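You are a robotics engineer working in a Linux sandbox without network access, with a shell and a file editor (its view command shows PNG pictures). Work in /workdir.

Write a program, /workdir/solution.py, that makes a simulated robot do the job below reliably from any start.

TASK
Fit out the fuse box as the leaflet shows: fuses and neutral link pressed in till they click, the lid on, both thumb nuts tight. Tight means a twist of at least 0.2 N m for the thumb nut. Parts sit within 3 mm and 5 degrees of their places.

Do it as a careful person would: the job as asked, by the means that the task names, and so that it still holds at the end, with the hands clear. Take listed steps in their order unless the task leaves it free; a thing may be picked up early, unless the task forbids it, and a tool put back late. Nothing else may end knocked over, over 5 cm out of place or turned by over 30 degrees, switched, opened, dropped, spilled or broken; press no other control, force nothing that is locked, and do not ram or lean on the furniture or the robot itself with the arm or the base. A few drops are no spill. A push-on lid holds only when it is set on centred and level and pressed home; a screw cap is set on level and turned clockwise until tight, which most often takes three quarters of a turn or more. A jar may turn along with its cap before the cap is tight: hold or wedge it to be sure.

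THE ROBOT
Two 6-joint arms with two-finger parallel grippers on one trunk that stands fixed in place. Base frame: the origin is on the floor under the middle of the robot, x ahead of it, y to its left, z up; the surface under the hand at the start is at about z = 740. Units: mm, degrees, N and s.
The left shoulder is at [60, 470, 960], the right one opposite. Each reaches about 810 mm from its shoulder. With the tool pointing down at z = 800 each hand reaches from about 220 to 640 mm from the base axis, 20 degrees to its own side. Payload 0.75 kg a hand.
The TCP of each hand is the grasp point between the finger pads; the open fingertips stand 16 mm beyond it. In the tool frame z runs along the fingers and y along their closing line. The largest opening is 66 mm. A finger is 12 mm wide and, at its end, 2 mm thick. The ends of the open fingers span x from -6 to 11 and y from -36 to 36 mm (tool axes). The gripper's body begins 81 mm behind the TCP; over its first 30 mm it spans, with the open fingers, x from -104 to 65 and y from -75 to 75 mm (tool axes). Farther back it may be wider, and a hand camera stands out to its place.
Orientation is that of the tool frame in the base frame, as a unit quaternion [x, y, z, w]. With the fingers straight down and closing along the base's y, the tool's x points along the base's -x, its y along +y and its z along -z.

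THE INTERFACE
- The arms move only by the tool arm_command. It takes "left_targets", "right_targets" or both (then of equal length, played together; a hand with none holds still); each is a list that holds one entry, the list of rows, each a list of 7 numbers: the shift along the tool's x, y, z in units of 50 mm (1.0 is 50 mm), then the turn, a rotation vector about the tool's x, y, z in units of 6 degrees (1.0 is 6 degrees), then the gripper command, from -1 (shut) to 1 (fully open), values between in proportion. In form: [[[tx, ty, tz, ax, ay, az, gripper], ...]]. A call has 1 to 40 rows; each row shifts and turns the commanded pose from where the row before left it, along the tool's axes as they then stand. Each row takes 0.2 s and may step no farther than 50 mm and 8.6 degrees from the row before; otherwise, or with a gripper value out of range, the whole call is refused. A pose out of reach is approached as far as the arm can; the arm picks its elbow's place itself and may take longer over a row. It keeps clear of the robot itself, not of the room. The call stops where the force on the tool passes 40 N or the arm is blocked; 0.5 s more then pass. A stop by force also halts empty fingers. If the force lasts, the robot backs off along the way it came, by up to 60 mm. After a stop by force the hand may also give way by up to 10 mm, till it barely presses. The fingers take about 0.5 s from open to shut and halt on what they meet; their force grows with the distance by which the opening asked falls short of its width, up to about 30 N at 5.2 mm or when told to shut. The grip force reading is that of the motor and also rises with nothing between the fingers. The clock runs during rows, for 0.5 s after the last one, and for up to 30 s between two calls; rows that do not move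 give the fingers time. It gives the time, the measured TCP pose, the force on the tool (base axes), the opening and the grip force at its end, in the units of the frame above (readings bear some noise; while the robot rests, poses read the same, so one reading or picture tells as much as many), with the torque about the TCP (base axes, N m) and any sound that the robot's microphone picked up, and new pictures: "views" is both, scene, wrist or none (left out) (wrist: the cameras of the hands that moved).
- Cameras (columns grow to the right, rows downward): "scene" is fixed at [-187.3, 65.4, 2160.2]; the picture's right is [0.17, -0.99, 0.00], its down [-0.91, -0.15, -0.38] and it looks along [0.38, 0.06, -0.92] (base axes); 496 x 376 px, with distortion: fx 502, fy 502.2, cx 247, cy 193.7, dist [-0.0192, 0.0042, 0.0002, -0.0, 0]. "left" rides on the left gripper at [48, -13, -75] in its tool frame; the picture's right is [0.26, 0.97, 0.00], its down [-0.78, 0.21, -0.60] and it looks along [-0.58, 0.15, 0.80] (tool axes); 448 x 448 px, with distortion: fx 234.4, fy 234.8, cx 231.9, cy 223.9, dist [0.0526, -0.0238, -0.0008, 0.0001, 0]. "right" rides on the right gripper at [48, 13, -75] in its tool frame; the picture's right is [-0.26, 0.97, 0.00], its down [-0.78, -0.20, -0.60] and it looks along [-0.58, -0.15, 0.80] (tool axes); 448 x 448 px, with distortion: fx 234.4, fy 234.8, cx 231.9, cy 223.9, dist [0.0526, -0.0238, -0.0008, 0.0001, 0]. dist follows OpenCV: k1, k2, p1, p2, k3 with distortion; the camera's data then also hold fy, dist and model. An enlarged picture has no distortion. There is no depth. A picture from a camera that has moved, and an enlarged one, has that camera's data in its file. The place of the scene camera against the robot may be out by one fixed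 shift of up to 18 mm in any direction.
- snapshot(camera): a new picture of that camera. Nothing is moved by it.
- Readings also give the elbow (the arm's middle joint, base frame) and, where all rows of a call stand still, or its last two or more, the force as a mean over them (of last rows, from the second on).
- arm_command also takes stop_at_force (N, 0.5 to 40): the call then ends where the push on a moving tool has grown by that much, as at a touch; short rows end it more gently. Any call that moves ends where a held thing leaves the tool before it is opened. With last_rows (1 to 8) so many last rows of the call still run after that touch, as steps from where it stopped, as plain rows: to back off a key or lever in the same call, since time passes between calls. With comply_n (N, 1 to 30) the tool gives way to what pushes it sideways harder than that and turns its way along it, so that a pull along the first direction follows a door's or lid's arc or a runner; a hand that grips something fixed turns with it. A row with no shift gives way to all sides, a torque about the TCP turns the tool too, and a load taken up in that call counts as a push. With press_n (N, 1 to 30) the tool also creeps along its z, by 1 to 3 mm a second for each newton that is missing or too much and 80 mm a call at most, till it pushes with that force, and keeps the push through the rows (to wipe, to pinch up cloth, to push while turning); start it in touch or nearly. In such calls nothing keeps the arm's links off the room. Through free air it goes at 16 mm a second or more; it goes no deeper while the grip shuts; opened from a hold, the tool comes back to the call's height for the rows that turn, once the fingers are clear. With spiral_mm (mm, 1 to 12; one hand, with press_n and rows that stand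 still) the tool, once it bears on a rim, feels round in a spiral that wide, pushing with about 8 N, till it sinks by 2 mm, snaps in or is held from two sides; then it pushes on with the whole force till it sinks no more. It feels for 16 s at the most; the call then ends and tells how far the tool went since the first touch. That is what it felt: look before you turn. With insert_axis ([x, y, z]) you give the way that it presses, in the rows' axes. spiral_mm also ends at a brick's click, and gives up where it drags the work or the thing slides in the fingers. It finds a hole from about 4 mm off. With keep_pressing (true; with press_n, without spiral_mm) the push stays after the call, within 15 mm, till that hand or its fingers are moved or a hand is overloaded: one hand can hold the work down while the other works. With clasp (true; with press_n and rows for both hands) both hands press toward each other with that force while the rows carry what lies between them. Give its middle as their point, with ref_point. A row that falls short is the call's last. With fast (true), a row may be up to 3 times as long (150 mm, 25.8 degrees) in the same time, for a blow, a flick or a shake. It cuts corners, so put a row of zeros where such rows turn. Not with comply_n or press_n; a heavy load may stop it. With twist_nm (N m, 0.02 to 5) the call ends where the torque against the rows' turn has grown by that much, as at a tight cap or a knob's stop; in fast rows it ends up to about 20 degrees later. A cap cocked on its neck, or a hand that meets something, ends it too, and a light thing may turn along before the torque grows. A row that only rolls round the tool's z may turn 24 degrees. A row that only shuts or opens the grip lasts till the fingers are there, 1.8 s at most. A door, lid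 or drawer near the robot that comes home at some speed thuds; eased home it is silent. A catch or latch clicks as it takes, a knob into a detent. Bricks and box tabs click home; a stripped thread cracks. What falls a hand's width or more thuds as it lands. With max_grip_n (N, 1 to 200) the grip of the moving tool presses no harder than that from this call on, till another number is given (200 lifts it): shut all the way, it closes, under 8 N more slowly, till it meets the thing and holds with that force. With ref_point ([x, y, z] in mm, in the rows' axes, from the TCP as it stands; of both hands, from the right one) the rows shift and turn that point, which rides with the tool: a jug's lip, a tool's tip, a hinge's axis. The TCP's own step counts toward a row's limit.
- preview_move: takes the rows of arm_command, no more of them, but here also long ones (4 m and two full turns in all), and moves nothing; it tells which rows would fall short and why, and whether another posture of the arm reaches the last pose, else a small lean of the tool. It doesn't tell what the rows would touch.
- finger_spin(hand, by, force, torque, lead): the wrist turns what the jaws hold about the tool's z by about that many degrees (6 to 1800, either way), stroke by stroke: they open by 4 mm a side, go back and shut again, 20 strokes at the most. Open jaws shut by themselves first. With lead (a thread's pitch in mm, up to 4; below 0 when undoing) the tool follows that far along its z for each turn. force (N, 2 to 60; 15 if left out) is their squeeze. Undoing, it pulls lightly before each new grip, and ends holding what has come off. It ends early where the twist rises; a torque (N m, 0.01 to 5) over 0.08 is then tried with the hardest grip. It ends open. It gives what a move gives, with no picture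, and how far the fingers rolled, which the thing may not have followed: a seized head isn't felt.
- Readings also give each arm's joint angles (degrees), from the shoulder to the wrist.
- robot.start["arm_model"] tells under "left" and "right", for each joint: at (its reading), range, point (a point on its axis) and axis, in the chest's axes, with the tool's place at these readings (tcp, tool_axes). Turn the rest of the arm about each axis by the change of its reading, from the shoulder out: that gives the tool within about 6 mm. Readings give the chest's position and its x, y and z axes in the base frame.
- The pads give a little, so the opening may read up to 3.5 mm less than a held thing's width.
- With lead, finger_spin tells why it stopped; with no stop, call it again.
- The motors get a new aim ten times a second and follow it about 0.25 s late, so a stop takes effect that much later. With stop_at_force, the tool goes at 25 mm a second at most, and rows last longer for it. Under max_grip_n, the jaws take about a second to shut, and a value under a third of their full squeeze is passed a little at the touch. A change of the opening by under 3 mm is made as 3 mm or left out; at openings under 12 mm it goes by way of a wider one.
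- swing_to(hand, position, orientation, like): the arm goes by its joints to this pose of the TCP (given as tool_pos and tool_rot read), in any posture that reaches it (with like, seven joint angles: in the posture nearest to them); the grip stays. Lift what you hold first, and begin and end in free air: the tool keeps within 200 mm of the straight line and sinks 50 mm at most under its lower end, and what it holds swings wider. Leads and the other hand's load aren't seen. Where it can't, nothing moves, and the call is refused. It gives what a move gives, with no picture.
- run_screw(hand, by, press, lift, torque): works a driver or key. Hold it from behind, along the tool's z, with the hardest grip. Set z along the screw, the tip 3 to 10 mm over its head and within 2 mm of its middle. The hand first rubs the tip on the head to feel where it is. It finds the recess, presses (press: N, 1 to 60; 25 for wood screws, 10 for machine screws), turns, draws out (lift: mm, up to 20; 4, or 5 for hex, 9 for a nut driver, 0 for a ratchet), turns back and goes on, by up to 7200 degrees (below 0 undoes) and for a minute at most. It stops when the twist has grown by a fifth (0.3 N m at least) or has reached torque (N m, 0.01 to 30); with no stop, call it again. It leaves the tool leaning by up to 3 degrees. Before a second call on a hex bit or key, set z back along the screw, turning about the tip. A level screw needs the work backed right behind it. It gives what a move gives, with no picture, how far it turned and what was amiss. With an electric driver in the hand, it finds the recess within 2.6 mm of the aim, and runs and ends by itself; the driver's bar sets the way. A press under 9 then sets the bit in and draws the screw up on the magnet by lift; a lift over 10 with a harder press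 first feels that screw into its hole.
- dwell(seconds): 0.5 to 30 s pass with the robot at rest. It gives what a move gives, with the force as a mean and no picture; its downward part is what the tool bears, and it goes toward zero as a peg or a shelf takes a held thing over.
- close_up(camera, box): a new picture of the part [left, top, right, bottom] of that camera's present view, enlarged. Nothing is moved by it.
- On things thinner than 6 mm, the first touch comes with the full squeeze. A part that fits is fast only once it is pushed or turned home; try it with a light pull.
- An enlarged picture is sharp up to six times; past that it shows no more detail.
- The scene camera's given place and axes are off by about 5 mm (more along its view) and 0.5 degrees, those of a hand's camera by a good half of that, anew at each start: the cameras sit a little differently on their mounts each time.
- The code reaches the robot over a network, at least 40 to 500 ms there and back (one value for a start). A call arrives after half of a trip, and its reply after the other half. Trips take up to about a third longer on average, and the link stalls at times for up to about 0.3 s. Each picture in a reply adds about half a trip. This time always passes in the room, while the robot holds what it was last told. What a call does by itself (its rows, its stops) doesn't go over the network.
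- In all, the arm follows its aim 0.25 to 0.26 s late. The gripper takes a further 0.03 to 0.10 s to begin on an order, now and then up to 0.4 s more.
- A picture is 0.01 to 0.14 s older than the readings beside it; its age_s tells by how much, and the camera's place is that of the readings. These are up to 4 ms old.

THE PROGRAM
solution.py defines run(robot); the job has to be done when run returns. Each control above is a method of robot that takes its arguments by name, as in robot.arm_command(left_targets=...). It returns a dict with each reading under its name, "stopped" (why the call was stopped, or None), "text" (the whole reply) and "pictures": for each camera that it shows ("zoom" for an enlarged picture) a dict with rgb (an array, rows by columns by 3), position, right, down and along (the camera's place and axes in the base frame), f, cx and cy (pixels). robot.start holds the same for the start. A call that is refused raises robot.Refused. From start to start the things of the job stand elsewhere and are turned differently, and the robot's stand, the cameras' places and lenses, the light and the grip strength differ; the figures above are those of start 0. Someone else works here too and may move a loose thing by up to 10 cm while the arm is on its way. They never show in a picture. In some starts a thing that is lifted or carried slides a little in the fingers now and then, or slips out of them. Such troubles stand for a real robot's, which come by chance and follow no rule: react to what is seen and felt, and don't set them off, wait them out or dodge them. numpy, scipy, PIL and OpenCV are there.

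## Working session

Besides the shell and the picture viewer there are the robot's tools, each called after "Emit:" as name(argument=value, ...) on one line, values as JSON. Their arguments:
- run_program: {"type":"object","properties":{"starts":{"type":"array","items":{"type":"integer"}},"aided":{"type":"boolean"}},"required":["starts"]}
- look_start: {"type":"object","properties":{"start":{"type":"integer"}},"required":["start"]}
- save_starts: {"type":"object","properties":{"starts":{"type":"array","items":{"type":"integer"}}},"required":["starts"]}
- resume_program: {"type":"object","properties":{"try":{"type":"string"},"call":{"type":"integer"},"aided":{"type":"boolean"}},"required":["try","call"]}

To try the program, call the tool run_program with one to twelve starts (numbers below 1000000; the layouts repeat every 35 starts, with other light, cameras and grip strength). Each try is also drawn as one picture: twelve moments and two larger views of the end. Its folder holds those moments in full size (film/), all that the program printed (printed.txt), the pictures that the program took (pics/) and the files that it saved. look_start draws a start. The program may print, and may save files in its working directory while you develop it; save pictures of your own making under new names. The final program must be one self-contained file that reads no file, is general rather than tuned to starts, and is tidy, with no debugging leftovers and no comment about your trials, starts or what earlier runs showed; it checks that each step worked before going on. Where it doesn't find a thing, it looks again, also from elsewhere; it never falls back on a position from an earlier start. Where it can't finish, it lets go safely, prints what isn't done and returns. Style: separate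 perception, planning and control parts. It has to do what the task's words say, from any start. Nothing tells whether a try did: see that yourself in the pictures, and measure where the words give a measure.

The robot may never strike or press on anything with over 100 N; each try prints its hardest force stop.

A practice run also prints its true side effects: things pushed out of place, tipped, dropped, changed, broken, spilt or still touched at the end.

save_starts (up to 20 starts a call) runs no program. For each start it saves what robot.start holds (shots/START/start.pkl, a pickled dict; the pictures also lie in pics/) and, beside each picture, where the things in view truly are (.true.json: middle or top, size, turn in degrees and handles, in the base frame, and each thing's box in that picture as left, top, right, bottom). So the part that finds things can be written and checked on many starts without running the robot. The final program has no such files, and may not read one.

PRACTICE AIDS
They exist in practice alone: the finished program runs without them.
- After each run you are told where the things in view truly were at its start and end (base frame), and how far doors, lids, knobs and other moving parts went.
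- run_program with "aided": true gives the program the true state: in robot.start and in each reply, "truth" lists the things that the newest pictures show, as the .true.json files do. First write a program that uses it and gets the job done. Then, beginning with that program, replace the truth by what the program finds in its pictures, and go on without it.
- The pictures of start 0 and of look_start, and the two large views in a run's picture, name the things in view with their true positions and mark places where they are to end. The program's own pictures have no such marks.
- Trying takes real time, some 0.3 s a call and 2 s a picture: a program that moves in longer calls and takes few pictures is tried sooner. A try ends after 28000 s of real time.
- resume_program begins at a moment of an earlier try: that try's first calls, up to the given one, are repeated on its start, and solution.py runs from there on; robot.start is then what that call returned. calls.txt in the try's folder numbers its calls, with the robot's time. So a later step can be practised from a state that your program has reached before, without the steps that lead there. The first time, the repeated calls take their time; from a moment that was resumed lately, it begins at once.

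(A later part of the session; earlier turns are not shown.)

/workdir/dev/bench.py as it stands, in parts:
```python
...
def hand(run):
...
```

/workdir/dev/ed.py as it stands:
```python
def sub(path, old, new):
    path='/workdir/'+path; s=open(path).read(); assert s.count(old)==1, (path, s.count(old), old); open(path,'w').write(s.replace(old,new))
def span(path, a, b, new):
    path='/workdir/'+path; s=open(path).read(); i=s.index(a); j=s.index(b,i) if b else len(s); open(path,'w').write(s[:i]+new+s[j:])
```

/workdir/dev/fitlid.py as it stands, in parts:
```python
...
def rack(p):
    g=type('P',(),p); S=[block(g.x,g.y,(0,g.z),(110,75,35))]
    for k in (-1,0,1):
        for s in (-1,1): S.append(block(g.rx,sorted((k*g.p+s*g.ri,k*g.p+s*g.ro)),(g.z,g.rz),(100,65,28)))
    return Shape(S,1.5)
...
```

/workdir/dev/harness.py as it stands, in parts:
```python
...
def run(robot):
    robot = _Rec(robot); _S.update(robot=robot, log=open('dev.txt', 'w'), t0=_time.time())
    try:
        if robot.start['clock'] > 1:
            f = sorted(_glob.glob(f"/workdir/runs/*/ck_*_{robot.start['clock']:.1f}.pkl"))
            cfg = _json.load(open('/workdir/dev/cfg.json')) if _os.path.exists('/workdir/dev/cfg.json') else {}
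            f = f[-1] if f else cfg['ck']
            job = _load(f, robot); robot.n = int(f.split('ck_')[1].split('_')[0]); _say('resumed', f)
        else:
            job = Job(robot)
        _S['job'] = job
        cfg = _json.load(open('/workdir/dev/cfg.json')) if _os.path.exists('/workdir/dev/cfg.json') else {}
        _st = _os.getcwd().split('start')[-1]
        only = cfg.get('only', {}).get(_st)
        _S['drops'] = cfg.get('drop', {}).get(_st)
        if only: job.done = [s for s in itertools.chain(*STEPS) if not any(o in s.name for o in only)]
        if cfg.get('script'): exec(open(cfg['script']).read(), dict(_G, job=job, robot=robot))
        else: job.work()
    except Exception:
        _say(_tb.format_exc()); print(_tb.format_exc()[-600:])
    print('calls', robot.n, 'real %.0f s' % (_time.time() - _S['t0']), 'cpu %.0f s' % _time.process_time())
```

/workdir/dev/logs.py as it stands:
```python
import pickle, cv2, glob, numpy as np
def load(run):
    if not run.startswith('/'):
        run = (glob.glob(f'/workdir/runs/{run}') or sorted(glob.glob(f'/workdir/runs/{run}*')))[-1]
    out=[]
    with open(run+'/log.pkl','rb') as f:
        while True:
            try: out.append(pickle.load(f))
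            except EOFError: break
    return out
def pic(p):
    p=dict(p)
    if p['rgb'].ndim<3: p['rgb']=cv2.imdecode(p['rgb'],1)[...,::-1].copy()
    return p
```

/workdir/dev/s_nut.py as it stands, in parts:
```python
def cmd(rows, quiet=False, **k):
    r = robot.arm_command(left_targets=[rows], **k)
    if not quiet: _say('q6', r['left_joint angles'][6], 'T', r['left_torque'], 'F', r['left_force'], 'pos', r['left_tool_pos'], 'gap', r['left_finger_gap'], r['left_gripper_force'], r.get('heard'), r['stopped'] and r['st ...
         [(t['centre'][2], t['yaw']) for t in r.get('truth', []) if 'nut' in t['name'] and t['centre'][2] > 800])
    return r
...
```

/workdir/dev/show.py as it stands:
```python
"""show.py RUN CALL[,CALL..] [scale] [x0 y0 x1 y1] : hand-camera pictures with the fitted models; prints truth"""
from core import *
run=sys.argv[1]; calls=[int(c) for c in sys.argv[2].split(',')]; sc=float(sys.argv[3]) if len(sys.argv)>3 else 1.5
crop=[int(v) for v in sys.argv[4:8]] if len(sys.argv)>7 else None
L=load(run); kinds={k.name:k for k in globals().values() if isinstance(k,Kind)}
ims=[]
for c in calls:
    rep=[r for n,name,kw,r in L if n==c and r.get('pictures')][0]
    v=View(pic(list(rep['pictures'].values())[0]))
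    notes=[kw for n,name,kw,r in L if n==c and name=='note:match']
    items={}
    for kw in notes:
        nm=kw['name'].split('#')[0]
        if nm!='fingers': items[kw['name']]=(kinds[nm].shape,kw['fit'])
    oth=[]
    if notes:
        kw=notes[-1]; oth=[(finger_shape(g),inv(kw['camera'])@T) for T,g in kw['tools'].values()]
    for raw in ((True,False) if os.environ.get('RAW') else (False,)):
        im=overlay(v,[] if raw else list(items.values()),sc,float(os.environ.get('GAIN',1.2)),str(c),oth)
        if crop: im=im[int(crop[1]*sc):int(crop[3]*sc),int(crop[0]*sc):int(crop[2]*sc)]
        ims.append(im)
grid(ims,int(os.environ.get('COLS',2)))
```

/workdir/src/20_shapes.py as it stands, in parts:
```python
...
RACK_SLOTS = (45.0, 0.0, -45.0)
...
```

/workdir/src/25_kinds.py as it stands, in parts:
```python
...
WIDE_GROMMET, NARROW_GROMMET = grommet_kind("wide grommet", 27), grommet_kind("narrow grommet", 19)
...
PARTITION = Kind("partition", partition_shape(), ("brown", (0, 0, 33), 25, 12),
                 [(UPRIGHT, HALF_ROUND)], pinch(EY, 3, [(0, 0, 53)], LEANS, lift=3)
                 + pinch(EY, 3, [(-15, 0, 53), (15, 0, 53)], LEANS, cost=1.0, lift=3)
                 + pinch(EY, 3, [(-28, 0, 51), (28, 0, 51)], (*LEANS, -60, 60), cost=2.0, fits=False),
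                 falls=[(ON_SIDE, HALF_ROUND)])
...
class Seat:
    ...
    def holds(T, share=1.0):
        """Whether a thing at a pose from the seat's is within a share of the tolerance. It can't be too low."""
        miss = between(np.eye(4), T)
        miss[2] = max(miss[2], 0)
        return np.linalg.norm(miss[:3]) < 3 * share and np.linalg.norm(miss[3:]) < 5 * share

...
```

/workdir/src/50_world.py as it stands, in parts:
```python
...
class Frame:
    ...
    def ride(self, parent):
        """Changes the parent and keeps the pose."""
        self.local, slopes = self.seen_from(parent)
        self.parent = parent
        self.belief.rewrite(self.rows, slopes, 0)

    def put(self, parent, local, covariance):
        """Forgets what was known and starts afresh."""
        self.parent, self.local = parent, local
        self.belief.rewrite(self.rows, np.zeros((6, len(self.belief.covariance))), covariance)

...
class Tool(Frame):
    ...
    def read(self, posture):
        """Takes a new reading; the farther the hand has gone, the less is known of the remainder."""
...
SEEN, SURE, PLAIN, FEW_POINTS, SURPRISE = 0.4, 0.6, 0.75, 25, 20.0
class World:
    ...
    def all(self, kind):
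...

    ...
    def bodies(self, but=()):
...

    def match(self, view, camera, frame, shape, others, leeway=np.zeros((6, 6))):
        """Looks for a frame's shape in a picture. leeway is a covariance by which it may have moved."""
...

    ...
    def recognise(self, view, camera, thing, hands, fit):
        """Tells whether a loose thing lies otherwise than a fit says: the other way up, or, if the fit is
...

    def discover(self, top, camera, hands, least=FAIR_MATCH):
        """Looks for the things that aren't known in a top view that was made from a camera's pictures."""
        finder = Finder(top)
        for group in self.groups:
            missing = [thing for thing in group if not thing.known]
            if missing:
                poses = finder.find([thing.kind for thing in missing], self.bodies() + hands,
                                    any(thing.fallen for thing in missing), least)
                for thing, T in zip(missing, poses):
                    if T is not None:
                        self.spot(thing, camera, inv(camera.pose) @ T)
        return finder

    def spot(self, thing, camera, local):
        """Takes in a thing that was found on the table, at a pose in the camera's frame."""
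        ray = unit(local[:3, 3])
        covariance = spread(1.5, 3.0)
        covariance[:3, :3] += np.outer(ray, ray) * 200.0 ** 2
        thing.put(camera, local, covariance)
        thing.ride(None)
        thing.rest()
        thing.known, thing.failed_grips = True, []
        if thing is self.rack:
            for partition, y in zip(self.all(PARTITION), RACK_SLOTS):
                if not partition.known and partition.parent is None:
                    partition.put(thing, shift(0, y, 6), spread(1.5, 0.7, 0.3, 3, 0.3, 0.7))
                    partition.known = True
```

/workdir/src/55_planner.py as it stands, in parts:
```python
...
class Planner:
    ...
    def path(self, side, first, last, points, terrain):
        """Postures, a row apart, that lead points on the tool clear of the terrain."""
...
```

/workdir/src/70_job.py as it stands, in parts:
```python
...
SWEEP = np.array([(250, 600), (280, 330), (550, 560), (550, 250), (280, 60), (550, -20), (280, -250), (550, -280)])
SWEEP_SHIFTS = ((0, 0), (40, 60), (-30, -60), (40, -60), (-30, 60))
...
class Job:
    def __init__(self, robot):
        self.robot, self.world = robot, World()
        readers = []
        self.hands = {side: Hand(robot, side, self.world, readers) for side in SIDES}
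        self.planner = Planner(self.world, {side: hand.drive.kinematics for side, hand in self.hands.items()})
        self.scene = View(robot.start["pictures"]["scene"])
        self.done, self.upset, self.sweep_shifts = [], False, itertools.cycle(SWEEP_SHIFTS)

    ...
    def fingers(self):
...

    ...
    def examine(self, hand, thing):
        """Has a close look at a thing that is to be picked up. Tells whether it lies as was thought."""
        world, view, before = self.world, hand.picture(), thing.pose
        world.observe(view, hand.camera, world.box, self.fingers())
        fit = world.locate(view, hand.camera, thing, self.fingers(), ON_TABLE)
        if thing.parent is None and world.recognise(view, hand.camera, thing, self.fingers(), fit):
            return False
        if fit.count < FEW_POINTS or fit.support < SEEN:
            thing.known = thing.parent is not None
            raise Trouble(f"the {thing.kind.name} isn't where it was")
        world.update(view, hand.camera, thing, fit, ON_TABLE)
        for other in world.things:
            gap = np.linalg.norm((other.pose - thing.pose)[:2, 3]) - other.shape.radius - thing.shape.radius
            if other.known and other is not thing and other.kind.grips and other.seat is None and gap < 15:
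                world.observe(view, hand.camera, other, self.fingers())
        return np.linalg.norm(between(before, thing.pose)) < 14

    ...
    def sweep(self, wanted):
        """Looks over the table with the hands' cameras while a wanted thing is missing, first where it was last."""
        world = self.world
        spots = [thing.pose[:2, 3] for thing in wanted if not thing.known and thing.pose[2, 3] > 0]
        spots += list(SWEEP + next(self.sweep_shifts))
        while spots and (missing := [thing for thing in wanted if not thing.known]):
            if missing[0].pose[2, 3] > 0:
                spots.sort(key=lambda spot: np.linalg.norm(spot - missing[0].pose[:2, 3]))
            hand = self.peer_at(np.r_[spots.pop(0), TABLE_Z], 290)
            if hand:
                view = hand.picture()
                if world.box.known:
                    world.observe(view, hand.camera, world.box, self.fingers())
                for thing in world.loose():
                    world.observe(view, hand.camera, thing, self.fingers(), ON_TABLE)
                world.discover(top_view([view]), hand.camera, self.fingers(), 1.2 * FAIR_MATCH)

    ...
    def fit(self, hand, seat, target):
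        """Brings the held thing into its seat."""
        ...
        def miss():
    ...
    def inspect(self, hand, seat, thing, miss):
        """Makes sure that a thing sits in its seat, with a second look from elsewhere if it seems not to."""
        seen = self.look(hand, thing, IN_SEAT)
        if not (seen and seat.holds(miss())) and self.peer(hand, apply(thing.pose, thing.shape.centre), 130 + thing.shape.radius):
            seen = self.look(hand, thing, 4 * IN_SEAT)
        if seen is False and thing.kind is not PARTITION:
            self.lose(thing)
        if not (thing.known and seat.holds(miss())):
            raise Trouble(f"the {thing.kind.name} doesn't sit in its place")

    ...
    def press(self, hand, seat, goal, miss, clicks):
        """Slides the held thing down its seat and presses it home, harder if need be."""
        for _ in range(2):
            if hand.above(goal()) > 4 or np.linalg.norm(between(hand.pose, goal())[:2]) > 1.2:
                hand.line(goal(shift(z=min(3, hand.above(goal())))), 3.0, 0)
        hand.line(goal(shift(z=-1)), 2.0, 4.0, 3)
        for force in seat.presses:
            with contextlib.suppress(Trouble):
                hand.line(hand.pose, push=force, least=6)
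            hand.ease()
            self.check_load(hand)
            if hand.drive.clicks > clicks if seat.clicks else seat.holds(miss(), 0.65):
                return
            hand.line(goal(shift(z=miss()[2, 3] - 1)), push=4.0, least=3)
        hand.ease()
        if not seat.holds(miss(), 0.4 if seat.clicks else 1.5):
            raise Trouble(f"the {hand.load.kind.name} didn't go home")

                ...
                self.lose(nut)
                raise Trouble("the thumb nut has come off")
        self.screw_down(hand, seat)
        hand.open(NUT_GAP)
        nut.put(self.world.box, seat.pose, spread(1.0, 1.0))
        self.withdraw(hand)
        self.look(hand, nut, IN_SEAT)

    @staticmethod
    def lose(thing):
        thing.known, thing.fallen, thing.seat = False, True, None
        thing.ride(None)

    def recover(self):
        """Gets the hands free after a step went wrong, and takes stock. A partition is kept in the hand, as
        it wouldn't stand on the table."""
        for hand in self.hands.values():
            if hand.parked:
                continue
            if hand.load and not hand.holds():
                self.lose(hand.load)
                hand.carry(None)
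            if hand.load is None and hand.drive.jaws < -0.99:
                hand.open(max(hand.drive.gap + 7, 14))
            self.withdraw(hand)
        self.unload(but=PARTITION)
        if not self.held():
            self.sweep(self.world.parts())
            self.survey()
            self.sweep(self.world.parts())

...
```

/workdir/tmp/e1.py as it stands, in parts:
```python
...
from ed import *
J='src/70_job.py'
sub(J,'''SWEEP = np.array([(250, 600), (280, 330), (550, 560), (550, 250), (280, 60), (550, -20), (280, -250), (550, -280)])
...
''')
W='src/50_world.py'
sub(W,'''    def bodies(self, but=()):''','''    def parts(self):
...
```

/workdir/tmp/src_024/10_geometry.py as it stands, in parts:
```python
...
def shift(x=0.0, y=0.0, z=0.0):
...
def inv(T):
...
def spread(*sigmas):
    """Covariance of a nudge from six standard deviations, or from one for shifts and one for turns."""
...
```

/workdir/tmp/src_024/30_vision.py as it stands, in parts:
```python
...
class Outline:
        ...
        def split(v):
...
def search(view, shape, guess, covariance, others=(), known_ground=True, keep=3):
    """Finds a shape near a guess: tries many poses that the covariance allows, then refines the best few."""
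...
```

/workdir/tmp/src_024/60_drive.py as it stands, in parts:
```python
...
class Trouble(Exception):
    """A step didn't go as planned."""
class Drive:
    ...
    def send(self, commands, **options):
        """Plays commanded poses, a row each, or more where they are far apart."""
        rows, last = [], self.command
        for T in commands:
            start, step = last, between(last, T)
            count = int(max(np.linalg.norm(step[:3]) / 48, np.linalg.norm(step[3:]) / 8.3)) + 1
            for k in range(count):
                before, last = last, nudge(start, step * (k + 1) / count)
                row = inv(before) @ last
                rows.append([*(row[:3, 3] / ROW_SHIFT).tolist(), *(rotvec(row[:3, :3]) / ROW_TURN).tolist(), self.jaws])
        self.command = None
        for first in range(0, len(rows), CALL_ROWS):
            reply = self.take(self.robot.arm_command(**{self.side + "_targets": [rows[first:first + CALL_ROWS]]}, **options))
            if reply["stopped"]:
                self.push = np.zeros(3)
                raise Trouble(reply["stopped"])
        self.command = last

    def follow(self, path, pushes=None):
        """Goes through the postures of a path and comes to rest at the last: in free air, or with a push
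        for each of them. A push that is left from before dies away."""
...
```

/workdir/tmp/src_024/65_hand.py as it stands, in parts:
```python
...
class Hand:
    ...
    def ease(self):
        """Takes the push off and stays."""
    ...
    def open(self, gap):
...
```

```bash
cd /workdir && cat > tmp/e2.py <<'EOF'
import sys; sys.path.insert(0,'dev')
from ed import *
J='src/70_job.py'; W='src/50_world.py'
sub(J,'''        if thing.parent is None and world.recognise(view, hand.camera, thing, self.fingers(), fit):
            return False
''','''        if thing.kind is NARROW_GROMMET and world.mistaken(view, hand.camera, thing, self.fingers(), fit):
            raise Trouble("what seemed a narrow grommet is the wide one")
        if thing.parent is None and world.recognise(view, hand.camera, thing, self.fingers(), fit):
            return False
''')
span(J,'''    @staticmethod
    def lose(thing):''','''    def recover(self):''','')
s=open(J).read().replace('self.lose(','self.world.lose('); open(J,'w').write(s)
sub(W,'''    def discover(self, top''','''    def mistaken(self, view, camera, narrow, hands, fit):
        """Tells whether the wide grommet lies where a fit has a narrow one, which then counts as missing."""
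        (wide,), into = self.all(WIDE_GROMMET), inv(camera.pose)
        others = [(shape, into @ T) for shape, T in self.bodies(but=[narrow, wide]) + hands]
        rival = search(view, wide.shape, fit.pose, spread(4, 3), others)
        if rival.count >= FEW_POINTS and rival.support > max(SURE, fit.support + 0.03):
            self.spot(wide, camera, rival.pose)
            narrow.known = False
        return not narrow.known

    def discover(self, top''')
span(W,'''        if thing is self.rack:
            for partition, y''',None,'''        for partition in self.all(PARTITION) if thing is self.rack else ():
            self.shelve(partition)

    def shelve(self, partition):
        """Takes a partition to stand in its slot of the rack."""
        y = RACK_SLOTS[self.all(PARTITION).index(partition)]
        partition.put(self.rack, shift(0, y, 6), spread(1.5, 0.7, 0.3, 3, 0.3, 0.7))
        partition.known = True

    def lose(self, thing):
        """Forgets where a thing is. A partition can only be taken again if it has dropped back into the rack."""
        thing.seat = None
        if thing.kind is PARTITION:
            self.shelve(thing)
        else:
            thing.known, thing.fallen = False, True
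            thing.ride(None)
''')
EOF
python3 tmp/e2.py && sed -n 105,175p dev/dry.py
```

```text
        if th.known:
            k=min((t for t in S.truth if t.kind is th.kind),key=lambda t:np.linalg.norm((true_pose(t)-th.pose)[:3,3]))
            if np.linalg.norm((true_pose(k)-th.pose)[:3,3])<25: used.append(k)
            elif th.parent is None: th.known=False
    for th in W.things:
        if not th.known and th.kind is not PARTITION:
            for k in S.truth:
                if k.kind is th.kind and k not in used and not S.truth[k]['hand']:
                    used.append(k); W.spot(th,camera,inv(camera.pose)@nudge(true_pose(k),np.r_[S.bias+S.rng.normal(size=3)*(.7,.7,0),0,0,S.rng.normal()*1.5])); break
def survey(job):
    W=job.world
    for h in job.hands.values(): job.park(h)
    S.calls+=12; S.pics+=12
    if W.table is None: W.overhead.put(None,pose((-187,65,2160),np.c_[-EY,-EX,-EZ]),spread(12,0.5))
    find_all(W,W.overhead); W.table=S.table
def recognise(W,view,camera,thing,hands,fit):
    if fit.support>SURE: return False
    for k in S.truth:
        if k.kind is thing.kind and np.linalg.norm((true_pose(k)-thing.pose)[:2,3])<90 and not any(o is not thing and o.known and np.linalg.norm((o.pose-true_pose(k))[:3,3])<15 for o in W.things):
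            W.spot(thing,camera,inv(true_cam(camera))@true_pose(k)); return True
    return False
def synced(fn):
    def w(d,*a,**k):
        try: return fn(d,*a,**k)
        finally: S.job.hands[d.side].tool.read(d.posture)
    return w
follow,roll,set_jaws=map(synced,(follow,roll,set_jaws))
Drive.follow,Drive.roll,Drive.set_jaws,Hand.picture,World.match,Job.survey,World.recognise=follow,roll,set_jaws,picture,match,survey,recognise
def staged(cls,n):
    fn=getattr(cls,n)
    def w(*a,**k):
        old=S.stage; S.stage=n; S.depth+=1
        if n not in('lower','withdraw','go_above','park'): say(' '*S.depth+n,*[getattr(x,'side',None) or getattr(x,'name',None) or getattr(getattr(x,'kind',None),'name','') for x in a[1:]])
        if n in('take','hand_over','survey'): S.count[n]=S.count.get(n,0)+1
        try: return fn(*a,**k)
        finally: S.stage=old; S.depth-=1
    setattr(cls,n,w)
for n in 'take put_down hand_over enter press catch_thread screw_down tighten withdraw park go_above watch calibrate recover survey let_go'.split():
    if hasattr(Job,n): staged(Job,n)
staged(Hand,'lower')
def _print(*a):
    if ':' in a[0]: S.notes.append(a[0])
    say(*a)
core.print=_print
class Robot:
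    Refused=KeyError
    start=dict(start,pictures={k:pic(v) if not isinstance(v['rgb'],np.ndarray) or v['rgb'].ndim<3 else v for k,v in start['pictures'].items()})
S.skin={}
for s in [int(a) for a in sys.argv[1:] if a.isdigit()]:
    t0=time.time(); S.rng=np.random.default_rng(s+int(OPT.get('seed',0))*100); W0=world_from(s)
    Job.sweep=lambda job:None; S.job=job=Job(Robot); S.calls=S.pics=S.rows=S.depth=S.strokes=0; S.hits=[]; S.notes=[]; S.seen=[]; S.stage=''; S.count={}; S.table=W0.table
    S.off={k:S.rng.normal(size=6)*(.4,.6,.8,1,2,1) for k in SIDES}; S.bias=S.rng.normal(size=3)*(6,6,0)
    S.mount={k:nudge(h.mount,S.rng.normal(size=6)*(2,2,2,.3,.3,.3)) for k,h in job.hands.items()}
    S.truth={t:dict(pose=o.pose,hand=None) for t,o in zip(job.world.things,W0.things) if o.known}
    for t in S.truth:
        if t.kind.grips and t.kind not in S.skin: S.skin[t.kind]=np.vstack([so.skin(3) for so in t.shape.solids])
    try: job.work()
    except Exception: traceback.print_exc()
    print(s,'box',W0.box.pose[:2,3],f'{time.time()-t0:.0f}s calls {S.calls} pics {S.pics} rows {S.rows}',S.count,'done',len(job.done),'\n   notes',S.notes,'\n   hits',list(dict.fromkeys(S.hits)),flush=True)
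```

```bash
cd /workdir && cat > tmp/e3.py <<'EOF'
import sys; sys.path.insert(0,'dev')
from ed import *
J='src/70_job.py'
sub(J,'''self.done, self.upset, self.sweep_shifts = [], False, itertools.cycle(SWEEP_SHIFTS)''','''self.done, self.upset, self.sweeps = [], False, 0''')
sub(J,'''        spots += list(SWEEP + next(self.sweep_shifts))
''','''        spots += list(SWEEP + SWEEP_SHIFTS[self.sweeps % len(SWEEP_SHIFTS)])
        self.sweeps += 1
''')
sub('dev/dry.py','Job.sweep=lambda job:None;','Job.sweep=lambda job,w:None; World.mistaken=lambda *a:False;')
EOF
python3 tmp/e3.py; grep -v "see " runs/025_start43/dev.txt | grep -B14 -A14 "held up" | cut -c1-220; grep -v "see  fuse box" runs/025_start43/dev.txt | grep -B34 -A12 "didn't go home" | cut -c1-190
```

```text
 723  3103s     roll -320 True at [500.6 238.  851.5] q6 159.8 T 0.03 gap 45.6 [6.4, -2.1, -1.5] None None [([503.0, 240.0, 841.0], -31.0)]
 724  3105s    shut 24.8 9.8
 725  3119s     roll 320 False at [500.7 237.3 851.3] q6 -103.8 T -0.15 gap 24.6 [-4.5, 2.8, -0.3] stopped in row 23 (left hand): the torque grew by the amount asked; the commanded pose is now the measured one None [([50
 728  3125s     roll -264 True at [499.6 237.3 851.5] q6 159.6 T -0.00 gap 46.4 [1.7, -0.4, 0.4] None None [([503.0, 240.0, 840.0], 71.0)]
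 729  3127s     l rows  1 at [500.6 237.5 852.5] miss [-0.5 -0.4  0.5 -0.   0.2 -0.5] F [ 4.4 -3.3  1.4] gap 46.4  
 730  3129s    shut 24.6 32.6
 731  3133s     roll 6 True at [501.5 238.1 852.2] q6 154.8 T 0.27 gap 24.6 [5.4, -3.1, 0.1] None None [([503.0, 240.0, 840.0], 66.0)]
 732  3135s     roll 6 True at [501.4 238.1 852.3] q6 149.7 T 0.39 gap 24.6 [0.7, -1.5, 0.2] None None [([503.0, 240.0, 840.0], 61.0)]
 733  3137s     roll 6 True at [501.5 238.1 852.2] q6 144.6 T 0.54 gap 24.6 [10.8, -6.0, 2.3] None None [([503.0, 240.0, 840.0], 56.0)]
 734  3140s   withdraw left
 735  3142s     l rows  4 at [498.9 238.3 878.5] miss [-2.1 -0.   1.1 -0.   0.1  3.1] F [-0.3  0.5 -1.1] gap 45.6  
 736  3144s    NUT [ 0.2  0.  -0.5 -0.2 -0.4  0. ]
 737  3147s TAKE right thumb nut#8 [ 573.7 -282.3  750. ] width 27.0 lean -15 q [20.  44.3 81.2  2.8 38.1 -9.4]
 737  3147s   park left
 738  3152s TROUBLE the left arm was held up
 738  3152s   recover
 738  3152s   withdraw left
 740  3154s     l rows  3 at [ 190.5  741.  1117.9] miss [-0.4 -1.3 -1.9 -0.3  0.1 -0.4] F [-1.  -2.3 -3.9] gap 45.6  
 740  3154s   unload
 740  3154s   survey
 740  3154s   park left
 741  3156s     l rows  4 at [ 219.4  758.7 1099.9] miss [-0.6 -1.3 -0.1 -0.2 -0.2 -0.2] F [0.7 2.2 0.5] gap 45.6  
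 741  3156s   park right
 753  3168s       see+ rack#1             sup 0.72 n 900 d [-0.1  0.2  0.1 -0.1 -0.1 -0.1]
 753  3168s   sweep
 754  3172s TAKE right thumb nut#8 [ 573.6 -282.2  750. ] width 27.0 lean -15 q [20.  44.3 81.2  2.9 38.1 -9.5]
 754  3172s   park left
 755  3177s     r rows 27 at [ 561.9 -289.2  849.1] miss [ 1.3  0.4  4.7  0.4 -0.2 -0.1] F [ 1.2  0.6 -0.5] gap 41.3  
 757  3180s     r rows  6 at [ 573.3 -283.7  787.3] miss [ 0.5 -1.1  2.   0.1 -0.3 -0.1] F [-1.6 -0.9 -1. ] gap 41.3  
 520  2321s     l rows 17 at [483.1 148.5 863.4] miss [-1.5  0.4 -0.4  0.2  0.5  0. ] F [-7.8  4.6 -2.4] gap 42.9  
 521  2323s       see  green cover#3      sup 0.67 n 529 d [-0.4  0.3 -0.2  0.1 -0.8 -0.1]
 521  2324s       see+ green cover#3      sup 0.66 n 533 d [-0.3  0.3 -0.2  0.1 -1.2 -0.1]
 522  2330s     l rows  5 at [485.3 148.1 837.2] miss [ 0.1  0.5 -2.6  0.2  0.1  0.3] F [10.5 -6.1 -1.3] gap 42.9  
 523  2333s     l rows  5 at [483.9 147.7 814.9] miss [-1.3  0.1 -0.9  0.3  0.3  0.1] F [ 5.7 -3.5 -1.4] gap 42.9  
 524  2335s       see  green cover#3      sup 0.53 n 496 d [ 0.1  0.  -0.  -0.1  0.   0.1]
 524  2336s       see+ green cover#3      sup 0.54 n 495 d [ 0.1  0.  -0.  -0.1  0.   0.1]
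 525  2342s     l rows  4 at [485.1 147.2 801.5] miss [-0.1 -0.3  0.6  0.1 -0.2 -0. ] F [-1.7  1.1 -1.1] gap 42.9 push [0. 0. 0.] 
 526  2343s       see  green cover#3      sup 0.50 n 470 d [-0.2 -0.1  0.1  0.1  0.4  0.1]
 526  2344s       see+ green cover#3      sup 0.51 n 505 d [ 1.3  0.  -0.2  0.4 -8.4  0.3]
 526  2344s    RECEIVES True [-0.1  0.3  5.2  0.  -0.2  0. ]
 526  2344s   press left
 527  2348s     l rows  1 at [485.1 147.2 799.1] miss [-0.  -0.3 -0.5  0.1 -0.1 -0.2] F [-0.2  1.1 -2.4] gap 42.9 push [0. 0. 0.] 
 528  2352s     l rows  3 at [485.6 147.6 797. ] miss [ 0.5  0.1  1.4 -0.  -0.2 -0.1] F [ 5.2 -4.5  2.3] gap 42.9 push [-0. -0. -4.] 
 529  2356s     l rows  6 at [485.2 147.7 797.1] miss [-0.4  0.1 -0.   0.  -0.3  0. ] F [-3.4  2.1  6.7] gap 42.9 push [ -0.  -0. -12.] 
 530  2359s     l rows  3 at [484.6 147.9 797.2] miss [-0.6  0.2  0.1  0.  -0.1  0. ] F [ 3.1 -1.6 -1.5] gap 42.9 push [0. 0. 0.] 
 531  2361s       see  green cover#3      sup 0.44 n 427 d [-0.2 -0.1  0.1  0.1  0.3 -0. ]
 531  2362s       see+ green cover#3      sup 0.54 n 427 d [ 1.6  0.  -0.6  0.7 -5.9 -0.2]
 531  2362s    HOLDS 0.65 False [ 0.5 -1.4 -0.1 -6.6 -0.7 -0.3]
 532  2367s     l rows  3 at [487.1 148.3 797.6] miss [ 0.7  0.5  2.   0.4 -0.6 -0.1] F [-0.6 -0.1  3.7] gap 42.9 push [-0. -0. -4.] 
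 533  2371s     l rows  6 at [487.5 148.  796.9] miss [ 0.4 -0.2 -0.7  0.3 -0.1  0.2] F [-9.6  5.6 21.1] gap 42.9 push [ -0.  -0. -24.] 
 534  2375s     l rows  3 at [487.5 148.1 798.2] miss [ 0.   0.1  1.3  0.  -0.1  0. ] F [-8.7  6.1  0.1] gap 42.9 push [0. 0. 0.] 
 535  2377s       see  green cover#3      sup 0.50 n 483 d [-0.  -0.2  0.2 -0.4  2.1 -0.4]
 535  2378s       see+ green cover#3      sup 0.50 n 487 d [-0.2 -0.1  0.2 -0.5  3.1 -0.4]
 535  2378s    HOLDS 0.65 False [ 0.6 -1.4  1.7  0.7 -0.4 -0.3]
 536  2383s     l rows  3 at [486.7 147.8 797.3] miss [ 1.   0.  -0.2  0.1 -0.5 -0.3] F [ 13.6 -10.3   5. ] gap 42.9 push [-0. -0. -4.] 
 537  2387s     l rows  6 at [486.4 147.6 796.8] miss [-0.3 -0.2 -0.5  0.1 -0.4 -0. ] F [ 2.5 -2.8 28.1] gap 42.9 push [ -0.  -0. -31.] 
 538  2391s     l rows  3 at [486.8 146.6 800. ] miss [ 0.4 -0.9  3.2 -0.  -0.  -0.1] F [-11.6   7.5  -0.9] gap 42.9 push [0. 0. 0.] 
 539  2393s       see  green cover#3      sup 0.52 n 480 d [ 0.1 -0.1  0.3 -0.1  0.6  0.1]
 539  2393s       see+ green cover#3      sup 0.52 n 481 d [-0.  -0.1  0.5 -0.1  1.1  0.2]
 539  2393s    HOLDS 0.65 False [-1.  -1.6  3.4 -0.5 -0.1 -0.4]
 540  2399s     l rows  3 at [485.8 148.1 797.3] miss [ 0.3  0.3 -1.8  0.  -0.3 -0.4] F [-4.9  2.5 -1.4] gap 42.9 push [-0. -0. -4.] 
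 541  2402s     l rows  3 at [486.9 146.8 801.5] miss [ 1.1 -1.2  4.2 -0.  -0.1 -0.1] F [-6.8  3.4  0. ] gap 42.9 push [0. 0. 0.] 
 541  2402s    HOLDS 1.5 False [-0.9 -1.7  4.8 -0.4 -0.  -0.5]
 541  2402s TROUBLE the green cover didn't go home
 541  2402s   recover
 541  2402s   withdraw left
 542  2408s     l rows 10 at [487.1 147.5 879.3] miss [ 0.3  0.6  2.9 -0.2 -0.4 -0.2] F [ 4.4 -3.9  0.9] gap 42.9  
 542  2408s   unload
 542  2408s   put_down left
 543  2415s     l rows 13 at [267.5  -0.5 796.4] miss [ 0.9 -0.6 -0.1  0.1 -0.2 -0.1] F [ 2.8 -5.  -1.5] gap 42.9  
 544  2419s       see  green cover#3      sup 0.74 n 524 d [-1.   0.3  0.5 -0.3  1.1  0.4]
 544  2419s       see+ green cover#3      sup 0.74 n 525 d [-1.1  0.4  0.5 -0.4  1.5  0.4]
 545  2425s     l rows  5 at [267.6   0.1 773.1] miss [ 0.4  0.2  0.5  0.1 -0.1  0.2] F [-3.4  4.1 -0.3] gap 42.9  
 546  2428s     l rows  5 at [268.2  -1.3 768.3] miss [ 1.1 -1.1  5.2 -0.5 -0.3  0.1] F [-4.6  7.4  2.1] gap 42.9 push [0. 0. 0.] 
 546  2428s   release left
 547  2430s   withdraw left
```

```bash
cd /workdir/dev && cat > t36.py <<'EOF'
from logs import *
import re,sys,collections,os
C=collections.defaultdict(list)
for run in sorted(glob.glob('/workdir/runs/02[45]_*')):
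    for n,name,kw,r in load(run):
        if 'text' in r and name!='start':
            for l in r['text'].split('\n'):
                if re.match(r'^(clock|left_|right_|chest|truth|pictures|heard|\{|\[| )',l) or not l.strip(): continue
                k=name+': '+re.sub(r'-?\d+(\.\d+)?','#',l)[:230]
                C[k].append((os.path.basename(run)[2:].replace('_start','/'),n))
for k,v in sorted(C.items(),key=lambda kv:-len(kv[1])): print(len(v),k,v[:4] if len(v)<40 else '')
EOF
python3 t36.py | cut -c1-400 | head -40; python3 - <<'EOF'
import sys; sys.path.insert(0,'/workdir/dev')
from logs import *
for n,name,kw,r in load('025_start43'):
    if n in (529,533,537,538,541,734) and 'text' in r: print(n,r['text'][:260].replace('\n',' | '),r['left_joint angles'],[t['centre'] for t in r.get('truth',[]) if 'cover' in t['name']])
EOF
```

```text
8126 arm_command: left joints allow a turn about the tool's z of: [#, #] 
3512 snapshot: taken 
3141 arm_command: right joints allow a turn about the tool's z of: [#, #] 
458 close_up: # times; it has an f, cx and cy of its own 
119 arm_command: stops so far: #, the hardest at # N 
36 arm_command: stopped in row # (left hand): the torque grew by the amount asked; the commanded pose is now the measured one [('4/0', 639), ('4/0', 722), ('4/1', 653), ('4/10', 629)]
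5 arm_command: stopped in row # (right hand): the held thing left the tool; the commanded pose is now the measured one [('4/16', 114), ('4/16', 264), ('4/41', 140), ('5/43', 176)]
4 arm_command: stopped in row # (right hand): the torque grew by the amount asked; the commanded pose is now the measured one [('4/1', 716), ('4/16', 683), ('5/46', 707), ('5/47', 688)]
4 arm_command: left hand out of reach, approached as far as the arm can: row # (row #: the arm would meet the robot's body; short by # mm and # degrees) [('5/53', 128), ('5/53', 133), ('5/53', 167), ('5/53', 169)]
3 swing_to: stops so far: #, the hardest at # N [('4/15', 639), ('4/15', 672), ('4/15', 756)]
2 dwell: stops so far: #, the hardest at # N [('4/15', 687), ('4/15', 703)]
1 arm_command: right hand out of reach, approached as far as the arm can: row # (row #: the arm would meet the robot's body; short by # mm and # degrees) [('4/1', 121)]
1 arm_command: stopped in row # (left hand): the force on the tool passed its limit at # N (the readings are from after the stop); the commanded pose is now the measured one [('4/15', 638)]
1 arm_command: stopped in row # (left hand): the held thing left the tool; the commanded pose is now the measured one [('4/2', 256)]
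1 arm_command: left hand out of reach, approached as far as the arm can: row # (row #: the arm can't take that pose from this posture; short by # mm and # degrees) [('5/43', 734)]
529 clock: 1299.8 | left_tool_pos: [486.4, 150.3, 799.1] | left_tool_rot: [-0.014, 0.995, -0.013, -0.099] | left_force: [-3.4, 2.1, 6.7] | left_mean force: [5.76, -4.5, 9.99] | left_torque: [-0.36, -0.12, 0.06] | left_finger_gap: 42.9 | left_gripper_force: 33.2 | left_joint angle [34.0, 53.8, 0.0, 54.5, 7.8, 80.3, 33.7] [[416.0, -119.0, 752.0], [481.0, 150.0, 782.0]]
533 clock: 1307.5 | left_tool_pos: [488.7, 150.7, 799.4] | left_tool_rot: [-0.015, 0.989, -0.014, -0.149] | left_force: [-9.6, 5.6, 21.1] | left_mean force: [-7.28, 4.15, 20.65] | left_torque: [-0.36, -0.24, 0.16] | left_finger_gap: 42.9 | left_gripper_force: 32.8 | left_joint an [32.7, 59.2, 0.0, 44.7, 10.7, 89.7, 33.0] [[416.0, -119.0, 752.0], [482.0, 151.0, 783.0]]
537 clock: 1315.3 | left_tool_pos: [487.7, 150.2, 799.1] | left_tool_rot: [-0.015, 0.991, -0.015, -0.134] | left_force: [2.5, -2.8, 28.1] | left_mean force: [1.09, -1.81, 27.73] | left_torque: [0.19, -0.03, -0.03] | left_finger_gap: 42.9 | left_gripper_force: 33.4 | left_joint an [33.1, 57.4, 0.0, 48.1, 10.0, 86.6, 33.1] [[416.0, -119.0, 752.0], [481.0, 150.0, 783.0]]
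538 clock: 1317.2 | left_tool_pos: [488.1, 149.3, 802.3] | left_tool_rot: [-0.014, 0.991, -0.015, -0.134] | left_force: [-11.6, 7.5, -0.9] | left_mean force: [-7.98, 5.18, -0.01] | left_torque: [-0.14, -0.16, 0.06] | left_finger_gap: 42.9 | left_gripper_force: 32.7 | left_joint a [33.1, 57.3, 0.0, 47.7, 10.0, 87.1, 33.1] [[416.0, -119.0, 752.0], [482.0, 149.0, 786.0]]
541 clock: 1322.8 | left_tool_pos: [488.2, 149.5, 803.7] | left_tool_rot: [-0.013, 0.991, -0.016, -0.135] | left_force: [-6.8, 3.4, 0.0] | left_mean force: [-11.08, 6.88, -0.05] | left_torque: [-0.04, -0.07, 0.04] | left_finger_gap: 42.9 | left_gripper_force: 33.1 | left_joint an [33.0, 57.2, 0.0, 47.6, 10.2, 87.3, 33.0] [[416.0, -119.0, 752.0], [482.0, 149.0, 787.0]]
734 clock: 1798.5 | left_tool_pos: [502.2, 240.7, 853.9] | left_tool_rot: [0.861, -0.508, -0.003, 0.019] | left_force: [-3.2, 1.2, -0.2] | left_mean force: [-4.73, 2.73, -1.15] | left_torque: [-0.1, -0.09, 0.0] | left_finger_gap: 45.6 | left_gripper_force: 0.1 | left_joint angles [26.5, 35.5, 0.0, 77.2, 2.4, 67.7, 144.5] [[364.0, 151.0, 782.0], [482.0, 149.0, 782.0]]
```

```bash
cd /workdir && cat > tmp/e4.py <<'EOF'
import sys; sys.path.insert(0,'dev')
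from ed import *
sub('src/60_drive.py','''                raise Trouble(reply["stopped"])
        self.command = last
''','''                raise Trouble(reply["stopped"])
            if "out of reach" in reply["text"]:
                last = None
        self.command = last
''')
sub('src/70_job.py','''        hand.ease()
        if not seat.holds(miss(), 0.4 if seat.clicks else 1.5):
''','''        home = seat.holds(miss(), 0.4 if seat.clicks else 1.5)
        hand.ease()
        if not home:
''')
EOF
python3 tmp/e4.py; grep -v "see  fuse box" runs/025_start52/dev.txt | grep -B12 -A10 "lid isn't" | cut -c1-190;  grep -v "see  fuse box" runs/025_start47/dev.txt | grep -B12 -A16 "TROUBLE" | cut -c1-190
```

```text
 542  2447s       see  thumb nut#7        sup 0.76 n  88 d [ 0.3  0.1  0.8 -0.2 -0.2  0. ]
 543  2453s     l rows  6 at [298.  -30.  769.9] miss [-0.3  0.2 -0.4  0.1  0.4 -0.3] F [ 0.  -1.7 -0.5] gap 25.1  
 544  2457s     l rows  4 at [299.1 -30.3 762.7] miss [ 0.8 -0.1  1.9 -0.3  0.1 -0.1] F [-2.2  5.6  0.1] gap 25.1 push [0. 0. 0.] 
 544  2457s   release left
 545  2459s   withdraw left
 546  2461s     l rows  4 at [299.1 -31.3 791.4] miss [ 0.  -0.8 -1.5 -0.  -0.1 -0. ] F [  3.9 -10.2  -1.8] gap 41.0  
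 546  2461s   ready_nuts
 547  2468s TAKE left lid#5 [480.2 460.7 778. ] width 15 lean 0 q [  1.2  26.2 102.5  -0.1  49.4 103.9]
 547  2468s   park right
 549  2475s     l rows 20 at [479.1 464.  895.4] miss [-0.7 -0.2 -1.3  0.2 -0.3 -0.1] F [ 8.9 -0.2 -0.8] gap 29.0  
 550  2477s       see  lid#5              sup 0.06 n 539 d [ 4.6  0.2  0.1 -0.  -0.1 -0.7]
 550  2477s       see+ lid#5              sup 0.09 n 544 d [-8.7 13.5  0.2  0.  -0.  43.4]
 550  2477s TROUBLE the lid isn't where it was
 550  2477s   recover
 550  2477s   withdraw left
 551  2480s     l rows  3 at [476.8 464.  914.7] miss [-2.3 -0.  -0.7 -0.   0.  -0. ] F [-0.6  1.  -1.7] gap 29.0  
 551  2480s   unload
 551  2480s   survey
 551  2480s   park left
 552  2485s     l rows 15 at [ 218.1  758.3 1101.1] miss [-1.9 -1.7  1.2  0.2  0.1 -0.1] F [0.9 2.6 0.8] gap 29.0  
 552  2485s   park right
 561  2496s       see  leaflet#0          sup 0.83 n 184 d [-1.4  0.   3.   0.1 -0.1  0. ]
 561  2496s       see  rack#1             sup 0.74 n 900 d [-0.2  0.2  0.5 -0.2 -0.1 -0.1]
 118   539s    HOLDS 1.0 True [-0.3 -0.5 -0.5 -0.6  0.5 -0.1]
 118   539s    HOLDS 1.0 True [-0.3 -0.5 -0.5 -0.6  0.5 -0.1]
 119   543s TAKE left fuse#11 [267.9  65.4 763.9] width 28.2 lean 10 q [ 58.8  31.9 102.1  13.9  38.7 126.4]
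 119   543s   park right
 121   554s     l rows 28 at [271.   80.2 858.2] miss [-0.7 -0.   1.1 -0.   0.3  0.1] F [ 0.  -0.5  0. ] gap 42.2  
 122   556s       see  fuse#11            sup 0.41 n 358 d [ 2.2 -0.2  0.5 -0.   0.2 -0. ]
 122   557s       see+ fuse#11            sup 0.39 n 349 d [ 3.4 -0.6  0.2 -0.1  0.   2.9]
 123   564s     l rows  4 at [272.2  71.8 811.5] miss [ 1.4  0.6 -0.5  0.1  0.   0.3] F [ 1.2 -1.1 -0.4] gap 42.2  
 124   566s       see  fuse#11            sup 0.55 n 426 d [ 0.6 -0.9 -1.1  0.2 -0.   0.5]
 124   567s       see+ fuse#11            sup 0.55 n 425 d [ 0.8 -1.  -1.   0.2 -0.1  0.9]
 125   574s     l rows  4 at [270.5  71.2 794.9] miss [-0.4  0.3 -0.   0.   0.1 -0.1] F [ 0.7 -0.4 -0.6] gap 42.2  
 126   577s     l rows  4 at [272.2  68.7 786.2] miss [ 1.3 -2.2  8.2 -0.7 -0.3 -0.1] F [-2.2  4.6 11.8] gap 42.7  
 126   577s TROUBLE something is in the way of the fingers at the fuse
 126   577s   recover
 126   577s   withdraw left
 127   579s     l rows  4 at [273.1  67.3 809.6] miss [ 1.  -1.3 -1.6 -0.1 -0.3 -0.2] F [ 1.7 -2.5 -3.2] gap 42.2  
 127   579s   unload
 127   579s   survey
 127   579s   park left
 128   587s     l rows 29 at [ 220.4  757.2 1102.9] miss [ 0.3 -2.1  3.2  0.7 -0.2 -0.2] F [ 0.2 -0.7 -1.4] gap 42.2  
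 128   587s   park right
 135   594s       see  leaflet#0          sup 0.83 n 211 d [-0.8 -1.2  1.2  0.2 -0.   0. ]
 135   594s       see  rack#1             sup 0.75 n 555 d [-0.5  0.4  1.1  0.2 -0.   0.1]
 135   595s       see+ rack#1             sup 0.76 n 518 d [-0.6  0.5  1.4  0.1 -0.   0. ]
 135   595s       see  green cover#3      sup 0.82 n 665 d [ 0.6  0.3 -0.4 -0.1  0.1 -0.1]
 135   595s       see  yellow cover#4     sup 0.77 n 643 d [ 0.5  0.3  0.4 -0.2 -0.1  0.1]
 135   595s       see  lid#5              sup 0.77 n 900 d [ 0.1 -1.4  0.6  0.1  0.   0. ]
 135   595s       see  neutral link#6     sup 0.76 n 511 d [ 0.9  0.3 -1.  -0.1  0.  -0.1]
 135   595s       see  thumb nut#7        sup 0.82 n 127 d [-0.2 -0.1 -0.4 -0.   0.1  0.3]
```

```bash
cd /workdir && grep -v "see  fuse box" runs/025_start42/dev.txt | grep -B14 -A3 "TROUBLE" | cut -c1-190;  grep -v "see  fuse box" runs/025_start50/dev.txt | grep -B14 -A8 "TROUBLE" | cut -c1-190
```

```text
  65   342s       see+ narrow grommet#13  sup 0.73 n 495 d [-2.6  2.6  4.  -0.8 -1.1 -0.3]
  66   346s     l rows  5 at [563.9 178.7 787.5] miss [-1.4 -0.3 -2.6  0.2  0.2 -0.2] F [-2.6  1.9 -2.8] gap 32.0  
  67   348s       see  narrow grommet#13  sup 0.77 n 488 d [-0.   0.6  0.6 -0.6 -0.2 -0.4]
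  68   350s     l rows  1 at [565.6 180.  787.4] miss [ 0.2  0.8 -3.4 -0.   0.1 -0.1] F [14.  -8.5 -2.1] gap 32.0  
  69   352s     l rows  4 at [565.4 180.1 768.8] miss [ 0.1  0.8 -0.4  0.2  0.2  0.1] F [-1.3  0.5 -1.3] gap 32.0  
  70   354s    shut 16.2 32.7
  70   354s   withdraw left
  71   357s     l rows  3 at [569.3 178.5 791. ] miss [ 2.8 -1.3  2.3 -0.1 -0.5 -0.1] F [ 9.5 -5.9 -1.9] gap 16.2  
  71   357s FIT left far right grommet lean 0 q [ 33.5  51.7  62.2  -0.1  66.2 124. ] offsets [-1.  -0.1 -0.2  0.3  0.  -0.7]
  71   357s   enter left
  71   357s   hover left
  72   363s     l rows  8 at [521.6 184.6 823.5] miss [-0.   2.1 -3.   0.4  0.4 -0.1] F [-0.9 -0.3 -2.7] gap 16.2  
  73   365s       see  narrow grommet#13  sup 0.77 n 404 d [-0.5  0.4 -0.5 -0.4  0.4 -0.1]
  74   369s     l rows  3 at [524.  181.1 818. ] miss [ 2.  -0.9  5.  -0.4 -0.4  0.1] F [ 6.3 -3.5 -1.1] gap 16.2  
  74   369s TROUBLE something is in the way of the narrow grommet
  74   369s   recover
  74   369s   withdraw left
  75   372s     l rows  3 at [524.4 181.4 840.1] miss [ 0.4  0.2  2.1 -0.2 -0.5  0.2] F [ 3.3 -2.  -1.4] gap 16.2  
 311  1382s TAKE right neutral link#6 [ 327.4 -111.8  748.2] width 43.6 lean -41 q [  44.5   62.    56.1   20.5   95.6 -149.3]
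 311  1382s   park left
 312  1391s     l rows 25 at [ 222.1  759.1 1101.1] miss [ 2.  -1.2  1.   0.2  0.1  0.1] F [0.8 0.7 0. ] gap 35.5  
 315  1406s     r rows 48 at [ 381.2 -104.2  830.3] miss [-1.   1.7  1.5  0.  -0.2  0. ] F [-8.4 -7.3  0.4] gap 58.0  
 316  1408s       see  neutral link#6     sup 0.70 n 418 d [ 4.9 -5.5  1.9 -1.1 -1.1 -0. ]
 316  1409s       see+ neutral link#6     sup 0.71 n 419 d [ 5.7 -4.9  2.6 -0.2 -0.4 -1.6]
 316  1409s       see  yellow cover#4     sup 0.68 n  76 d [ 4.2 -3.6 -5.3 -1.1  0.2 -0.3]
 317  1413s     r rows  5 at [ 347.9 -113.8  781.6] miss [-0.8 -0.9 -3.3 -0.2  0.3 -0.6] F [ 1.5  0.6 -1.5] gap 58.0  
 318  1415s       see  neutral link#6     sup 0.72 n 382 d [ 2.4  1.3  2.5  0.2 -1.  -0.1]
 318  1415s       see+ neutral link#6     sup 0.72 n 382 d [ 2.5  1.3  2.5  0.2 -1.  -0.1]
 318  1415s       see  yellow cover#4     sup 0.81 n   9 d [ 0.9  0.  -0.2  0.1 -0.1  0.1]
 319  1418s     r rows  2 at [ 351.1 -111.2  786.8] miss [ 1.4  0.9  0.6  0.4 -0.1  0.1] F [ 6.2  5.7 -2.8] gap 58.0  
 320  1421s     r rows  5 at [ 348.8 -112.   766.6] miss [-0.9 -0.   0.9 -0.1  0.3  0.1] F [ 3.8  2.4 -2.7] gap 58.0  
 321  1423s    shut 48.8 32.0
 321  1423s TROUBLE the fingers didn't close on the neutral link
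 321  1423s   recover
 322  1425s   withdraw right
 323  1428s     r rows  4 at [ 349.6 -111.4  790. ] miss [ 0.2  0.2 -1.2 -0.3 -0.3 -0.3] F [-5.3 -4.9  0.1] gap 55.8  
 323  1428s   unload
 323  1428s   survey
 323  1428s   park left
 323  1428s   park right
 324  1436s     r rows 29 at [ 217.  -758.  1103.1] miss [-4.3  2.3  2.5 -0.3  0.2  0. ] F [ 3.1 -5.1  3.5] gap 55.8  
```

```bash
cd /workdir/dev && RAW=1 COLS=4 python3 show.py 025_start47 122,124 1.3 80 80 360 330; grep -v "see  " ../runs/025_start47/dev.txt | sed -n '/ 135 .*see+ rack/,+22p' | cut -c1-170; python3 - <<'EOF'
from logs import *
for n,name,kw,r in load('025_start47'):
    if n in (122,124,128,139,141) and 'truth' in r: print(n,[(t['centre'],t.get('yaw'),t.get('tilt')) for t in r['truth'] if 'fuse' in t['name'] and t['centre'][0]<330])
EOF
```

```text
 135   595s       see+ rack#1             sup 0.76 n 518 d [-0.6  0.5  1.4  0.1 -0.   0. ]
 135   595s       see+ fuse#9             sup 0.70 n 708 d [ 0.1  0.1 -0.3 -0.2  0.  -0.2]
 135   596s       see+ fuse#10            sup 0.71 n 656 d [ 0.6  0.1 -0.8 -0.1 -0.1  1.3]
 135   596s       see+ fuse#11            sup 0.67 n 566 d [-2.5 -1.3  0.4 -0.1  0.2 -0.6]
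 135   597s   sweep
 136   606s TAKE left fuse#11 [269.1  64.5 763.8] width 28.2 lean 0 q [ 62.5  36.2  92.4   2.9  50.9 -41.4]
 136   606s   park right
 138   619s     l rows 40 at [267.5  62.6 856.4] miss [-0.9  1.5 -2.6  0.4  0.4  0.1] F [-2.5  3.2 -1.6] gap 42.2  
 139   622s       see+ fuse#11            sup 0.39 n 475 d [-7.4  2.4  0.2 -0.  -0.   0.1]
 139   624s   SPOT fuse#11 [262.   64.7 754.5] up [ 0.  1. -0.] yaw -103
 140   633s TAKE right fuse#9 [ 303.2 -190.3  754.5] width 39.6 lean 0 q [ 48.3  26.5 114.4  -0.5  40.8 -14.3]
 140   633s   park left
 141   644s     l rows 28 at [ 220.1  760.  1102.5] miss [-0.2  0.   2.2  0.5  0.   0.2] F [-0.2 -0.6  0.3] gap 42.2  
 143   652s     r rows 23 at [ 307.8 -187.7  850.4] miss [-0.4  1.1 -0.1 -0.2 -0.   0. ] F [ 1.1  0.8 -0.9] gap 54.1  
 144   658s       see+ fuse#9             sup 0.70 n 502 d [ 0.5 -0.7 -0.1 -0.1 -0.1 -0.1]
 145   662s     r rows  5 at [ 309.1 -190.   793.9] miss [ 0.7 -1.  -0.1 -0.   0.2 -0. ] F [-1.6 -1.5 -1.4] gap 54.1  
 146   665s       see+ fuse#9             sup 0.69 n 485 d [ 0.2  0.4 -0.3  0.5 -0.3  0.2]
 147   669s     r rows  5 at [ 309.7 -189.4  770.5] miss [ 1.4 -0.2  0.1  0.1 -0.  -0.3] F [ 0.1  1.  -1.9] gap 54.1  
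 148   671s     r rows  1 at [ 307.8 -189.4  770.4] miss [-0.4 -0.2 -0.  -0.2  0.2  0.1] F [-1.   0.  -1.2] gap 54.1  
 149   673s    shut 39.3 33.3
 149   673s   withdraw right
 150   676s     r rows  3 at [ 309.4 -188.6  788.6] miss [ 1.5  0.5 -1.9 -0.1 -0.3  0. ] F [ 5.3  5.  -2.9] gap 39.3  
 150   676s   put_down right
122 [([302.0, -193.0, 754.0], -26.0, 90), ([287.0, -391.0, 754.0], -14.0, 90), ([261.0, 63.0, 754.0], -14.0, 90)]
124 [([302.0, -193.0, 754.0], -26.0, 90), ([287.0, -391.0, 754.0], -14.0, 90), ([261.0, 63.0, 754.0], -14.0, 90)]
128 [([302.0, -193.0, 754.0], -26.0, 90), ([287.0, -391.0, 754.0], -14.0, 90), ([262.0, 61.0, 754.0], -14.0, 90)]
139 [([302.0, -193.0, 754.0], -26.0, 90), ([287.0, -391.0, 754.0], -14.0, 90), ([262.0, 61.0, 754.0], -14.0, 90)]
141 [([302.0, -193.0, 754.0], -26.0, 90), ([287.0, -391.0, 754.0], -14.0, 90), ([262.0, 61.0, 754.0], -14.0, 90)]
```

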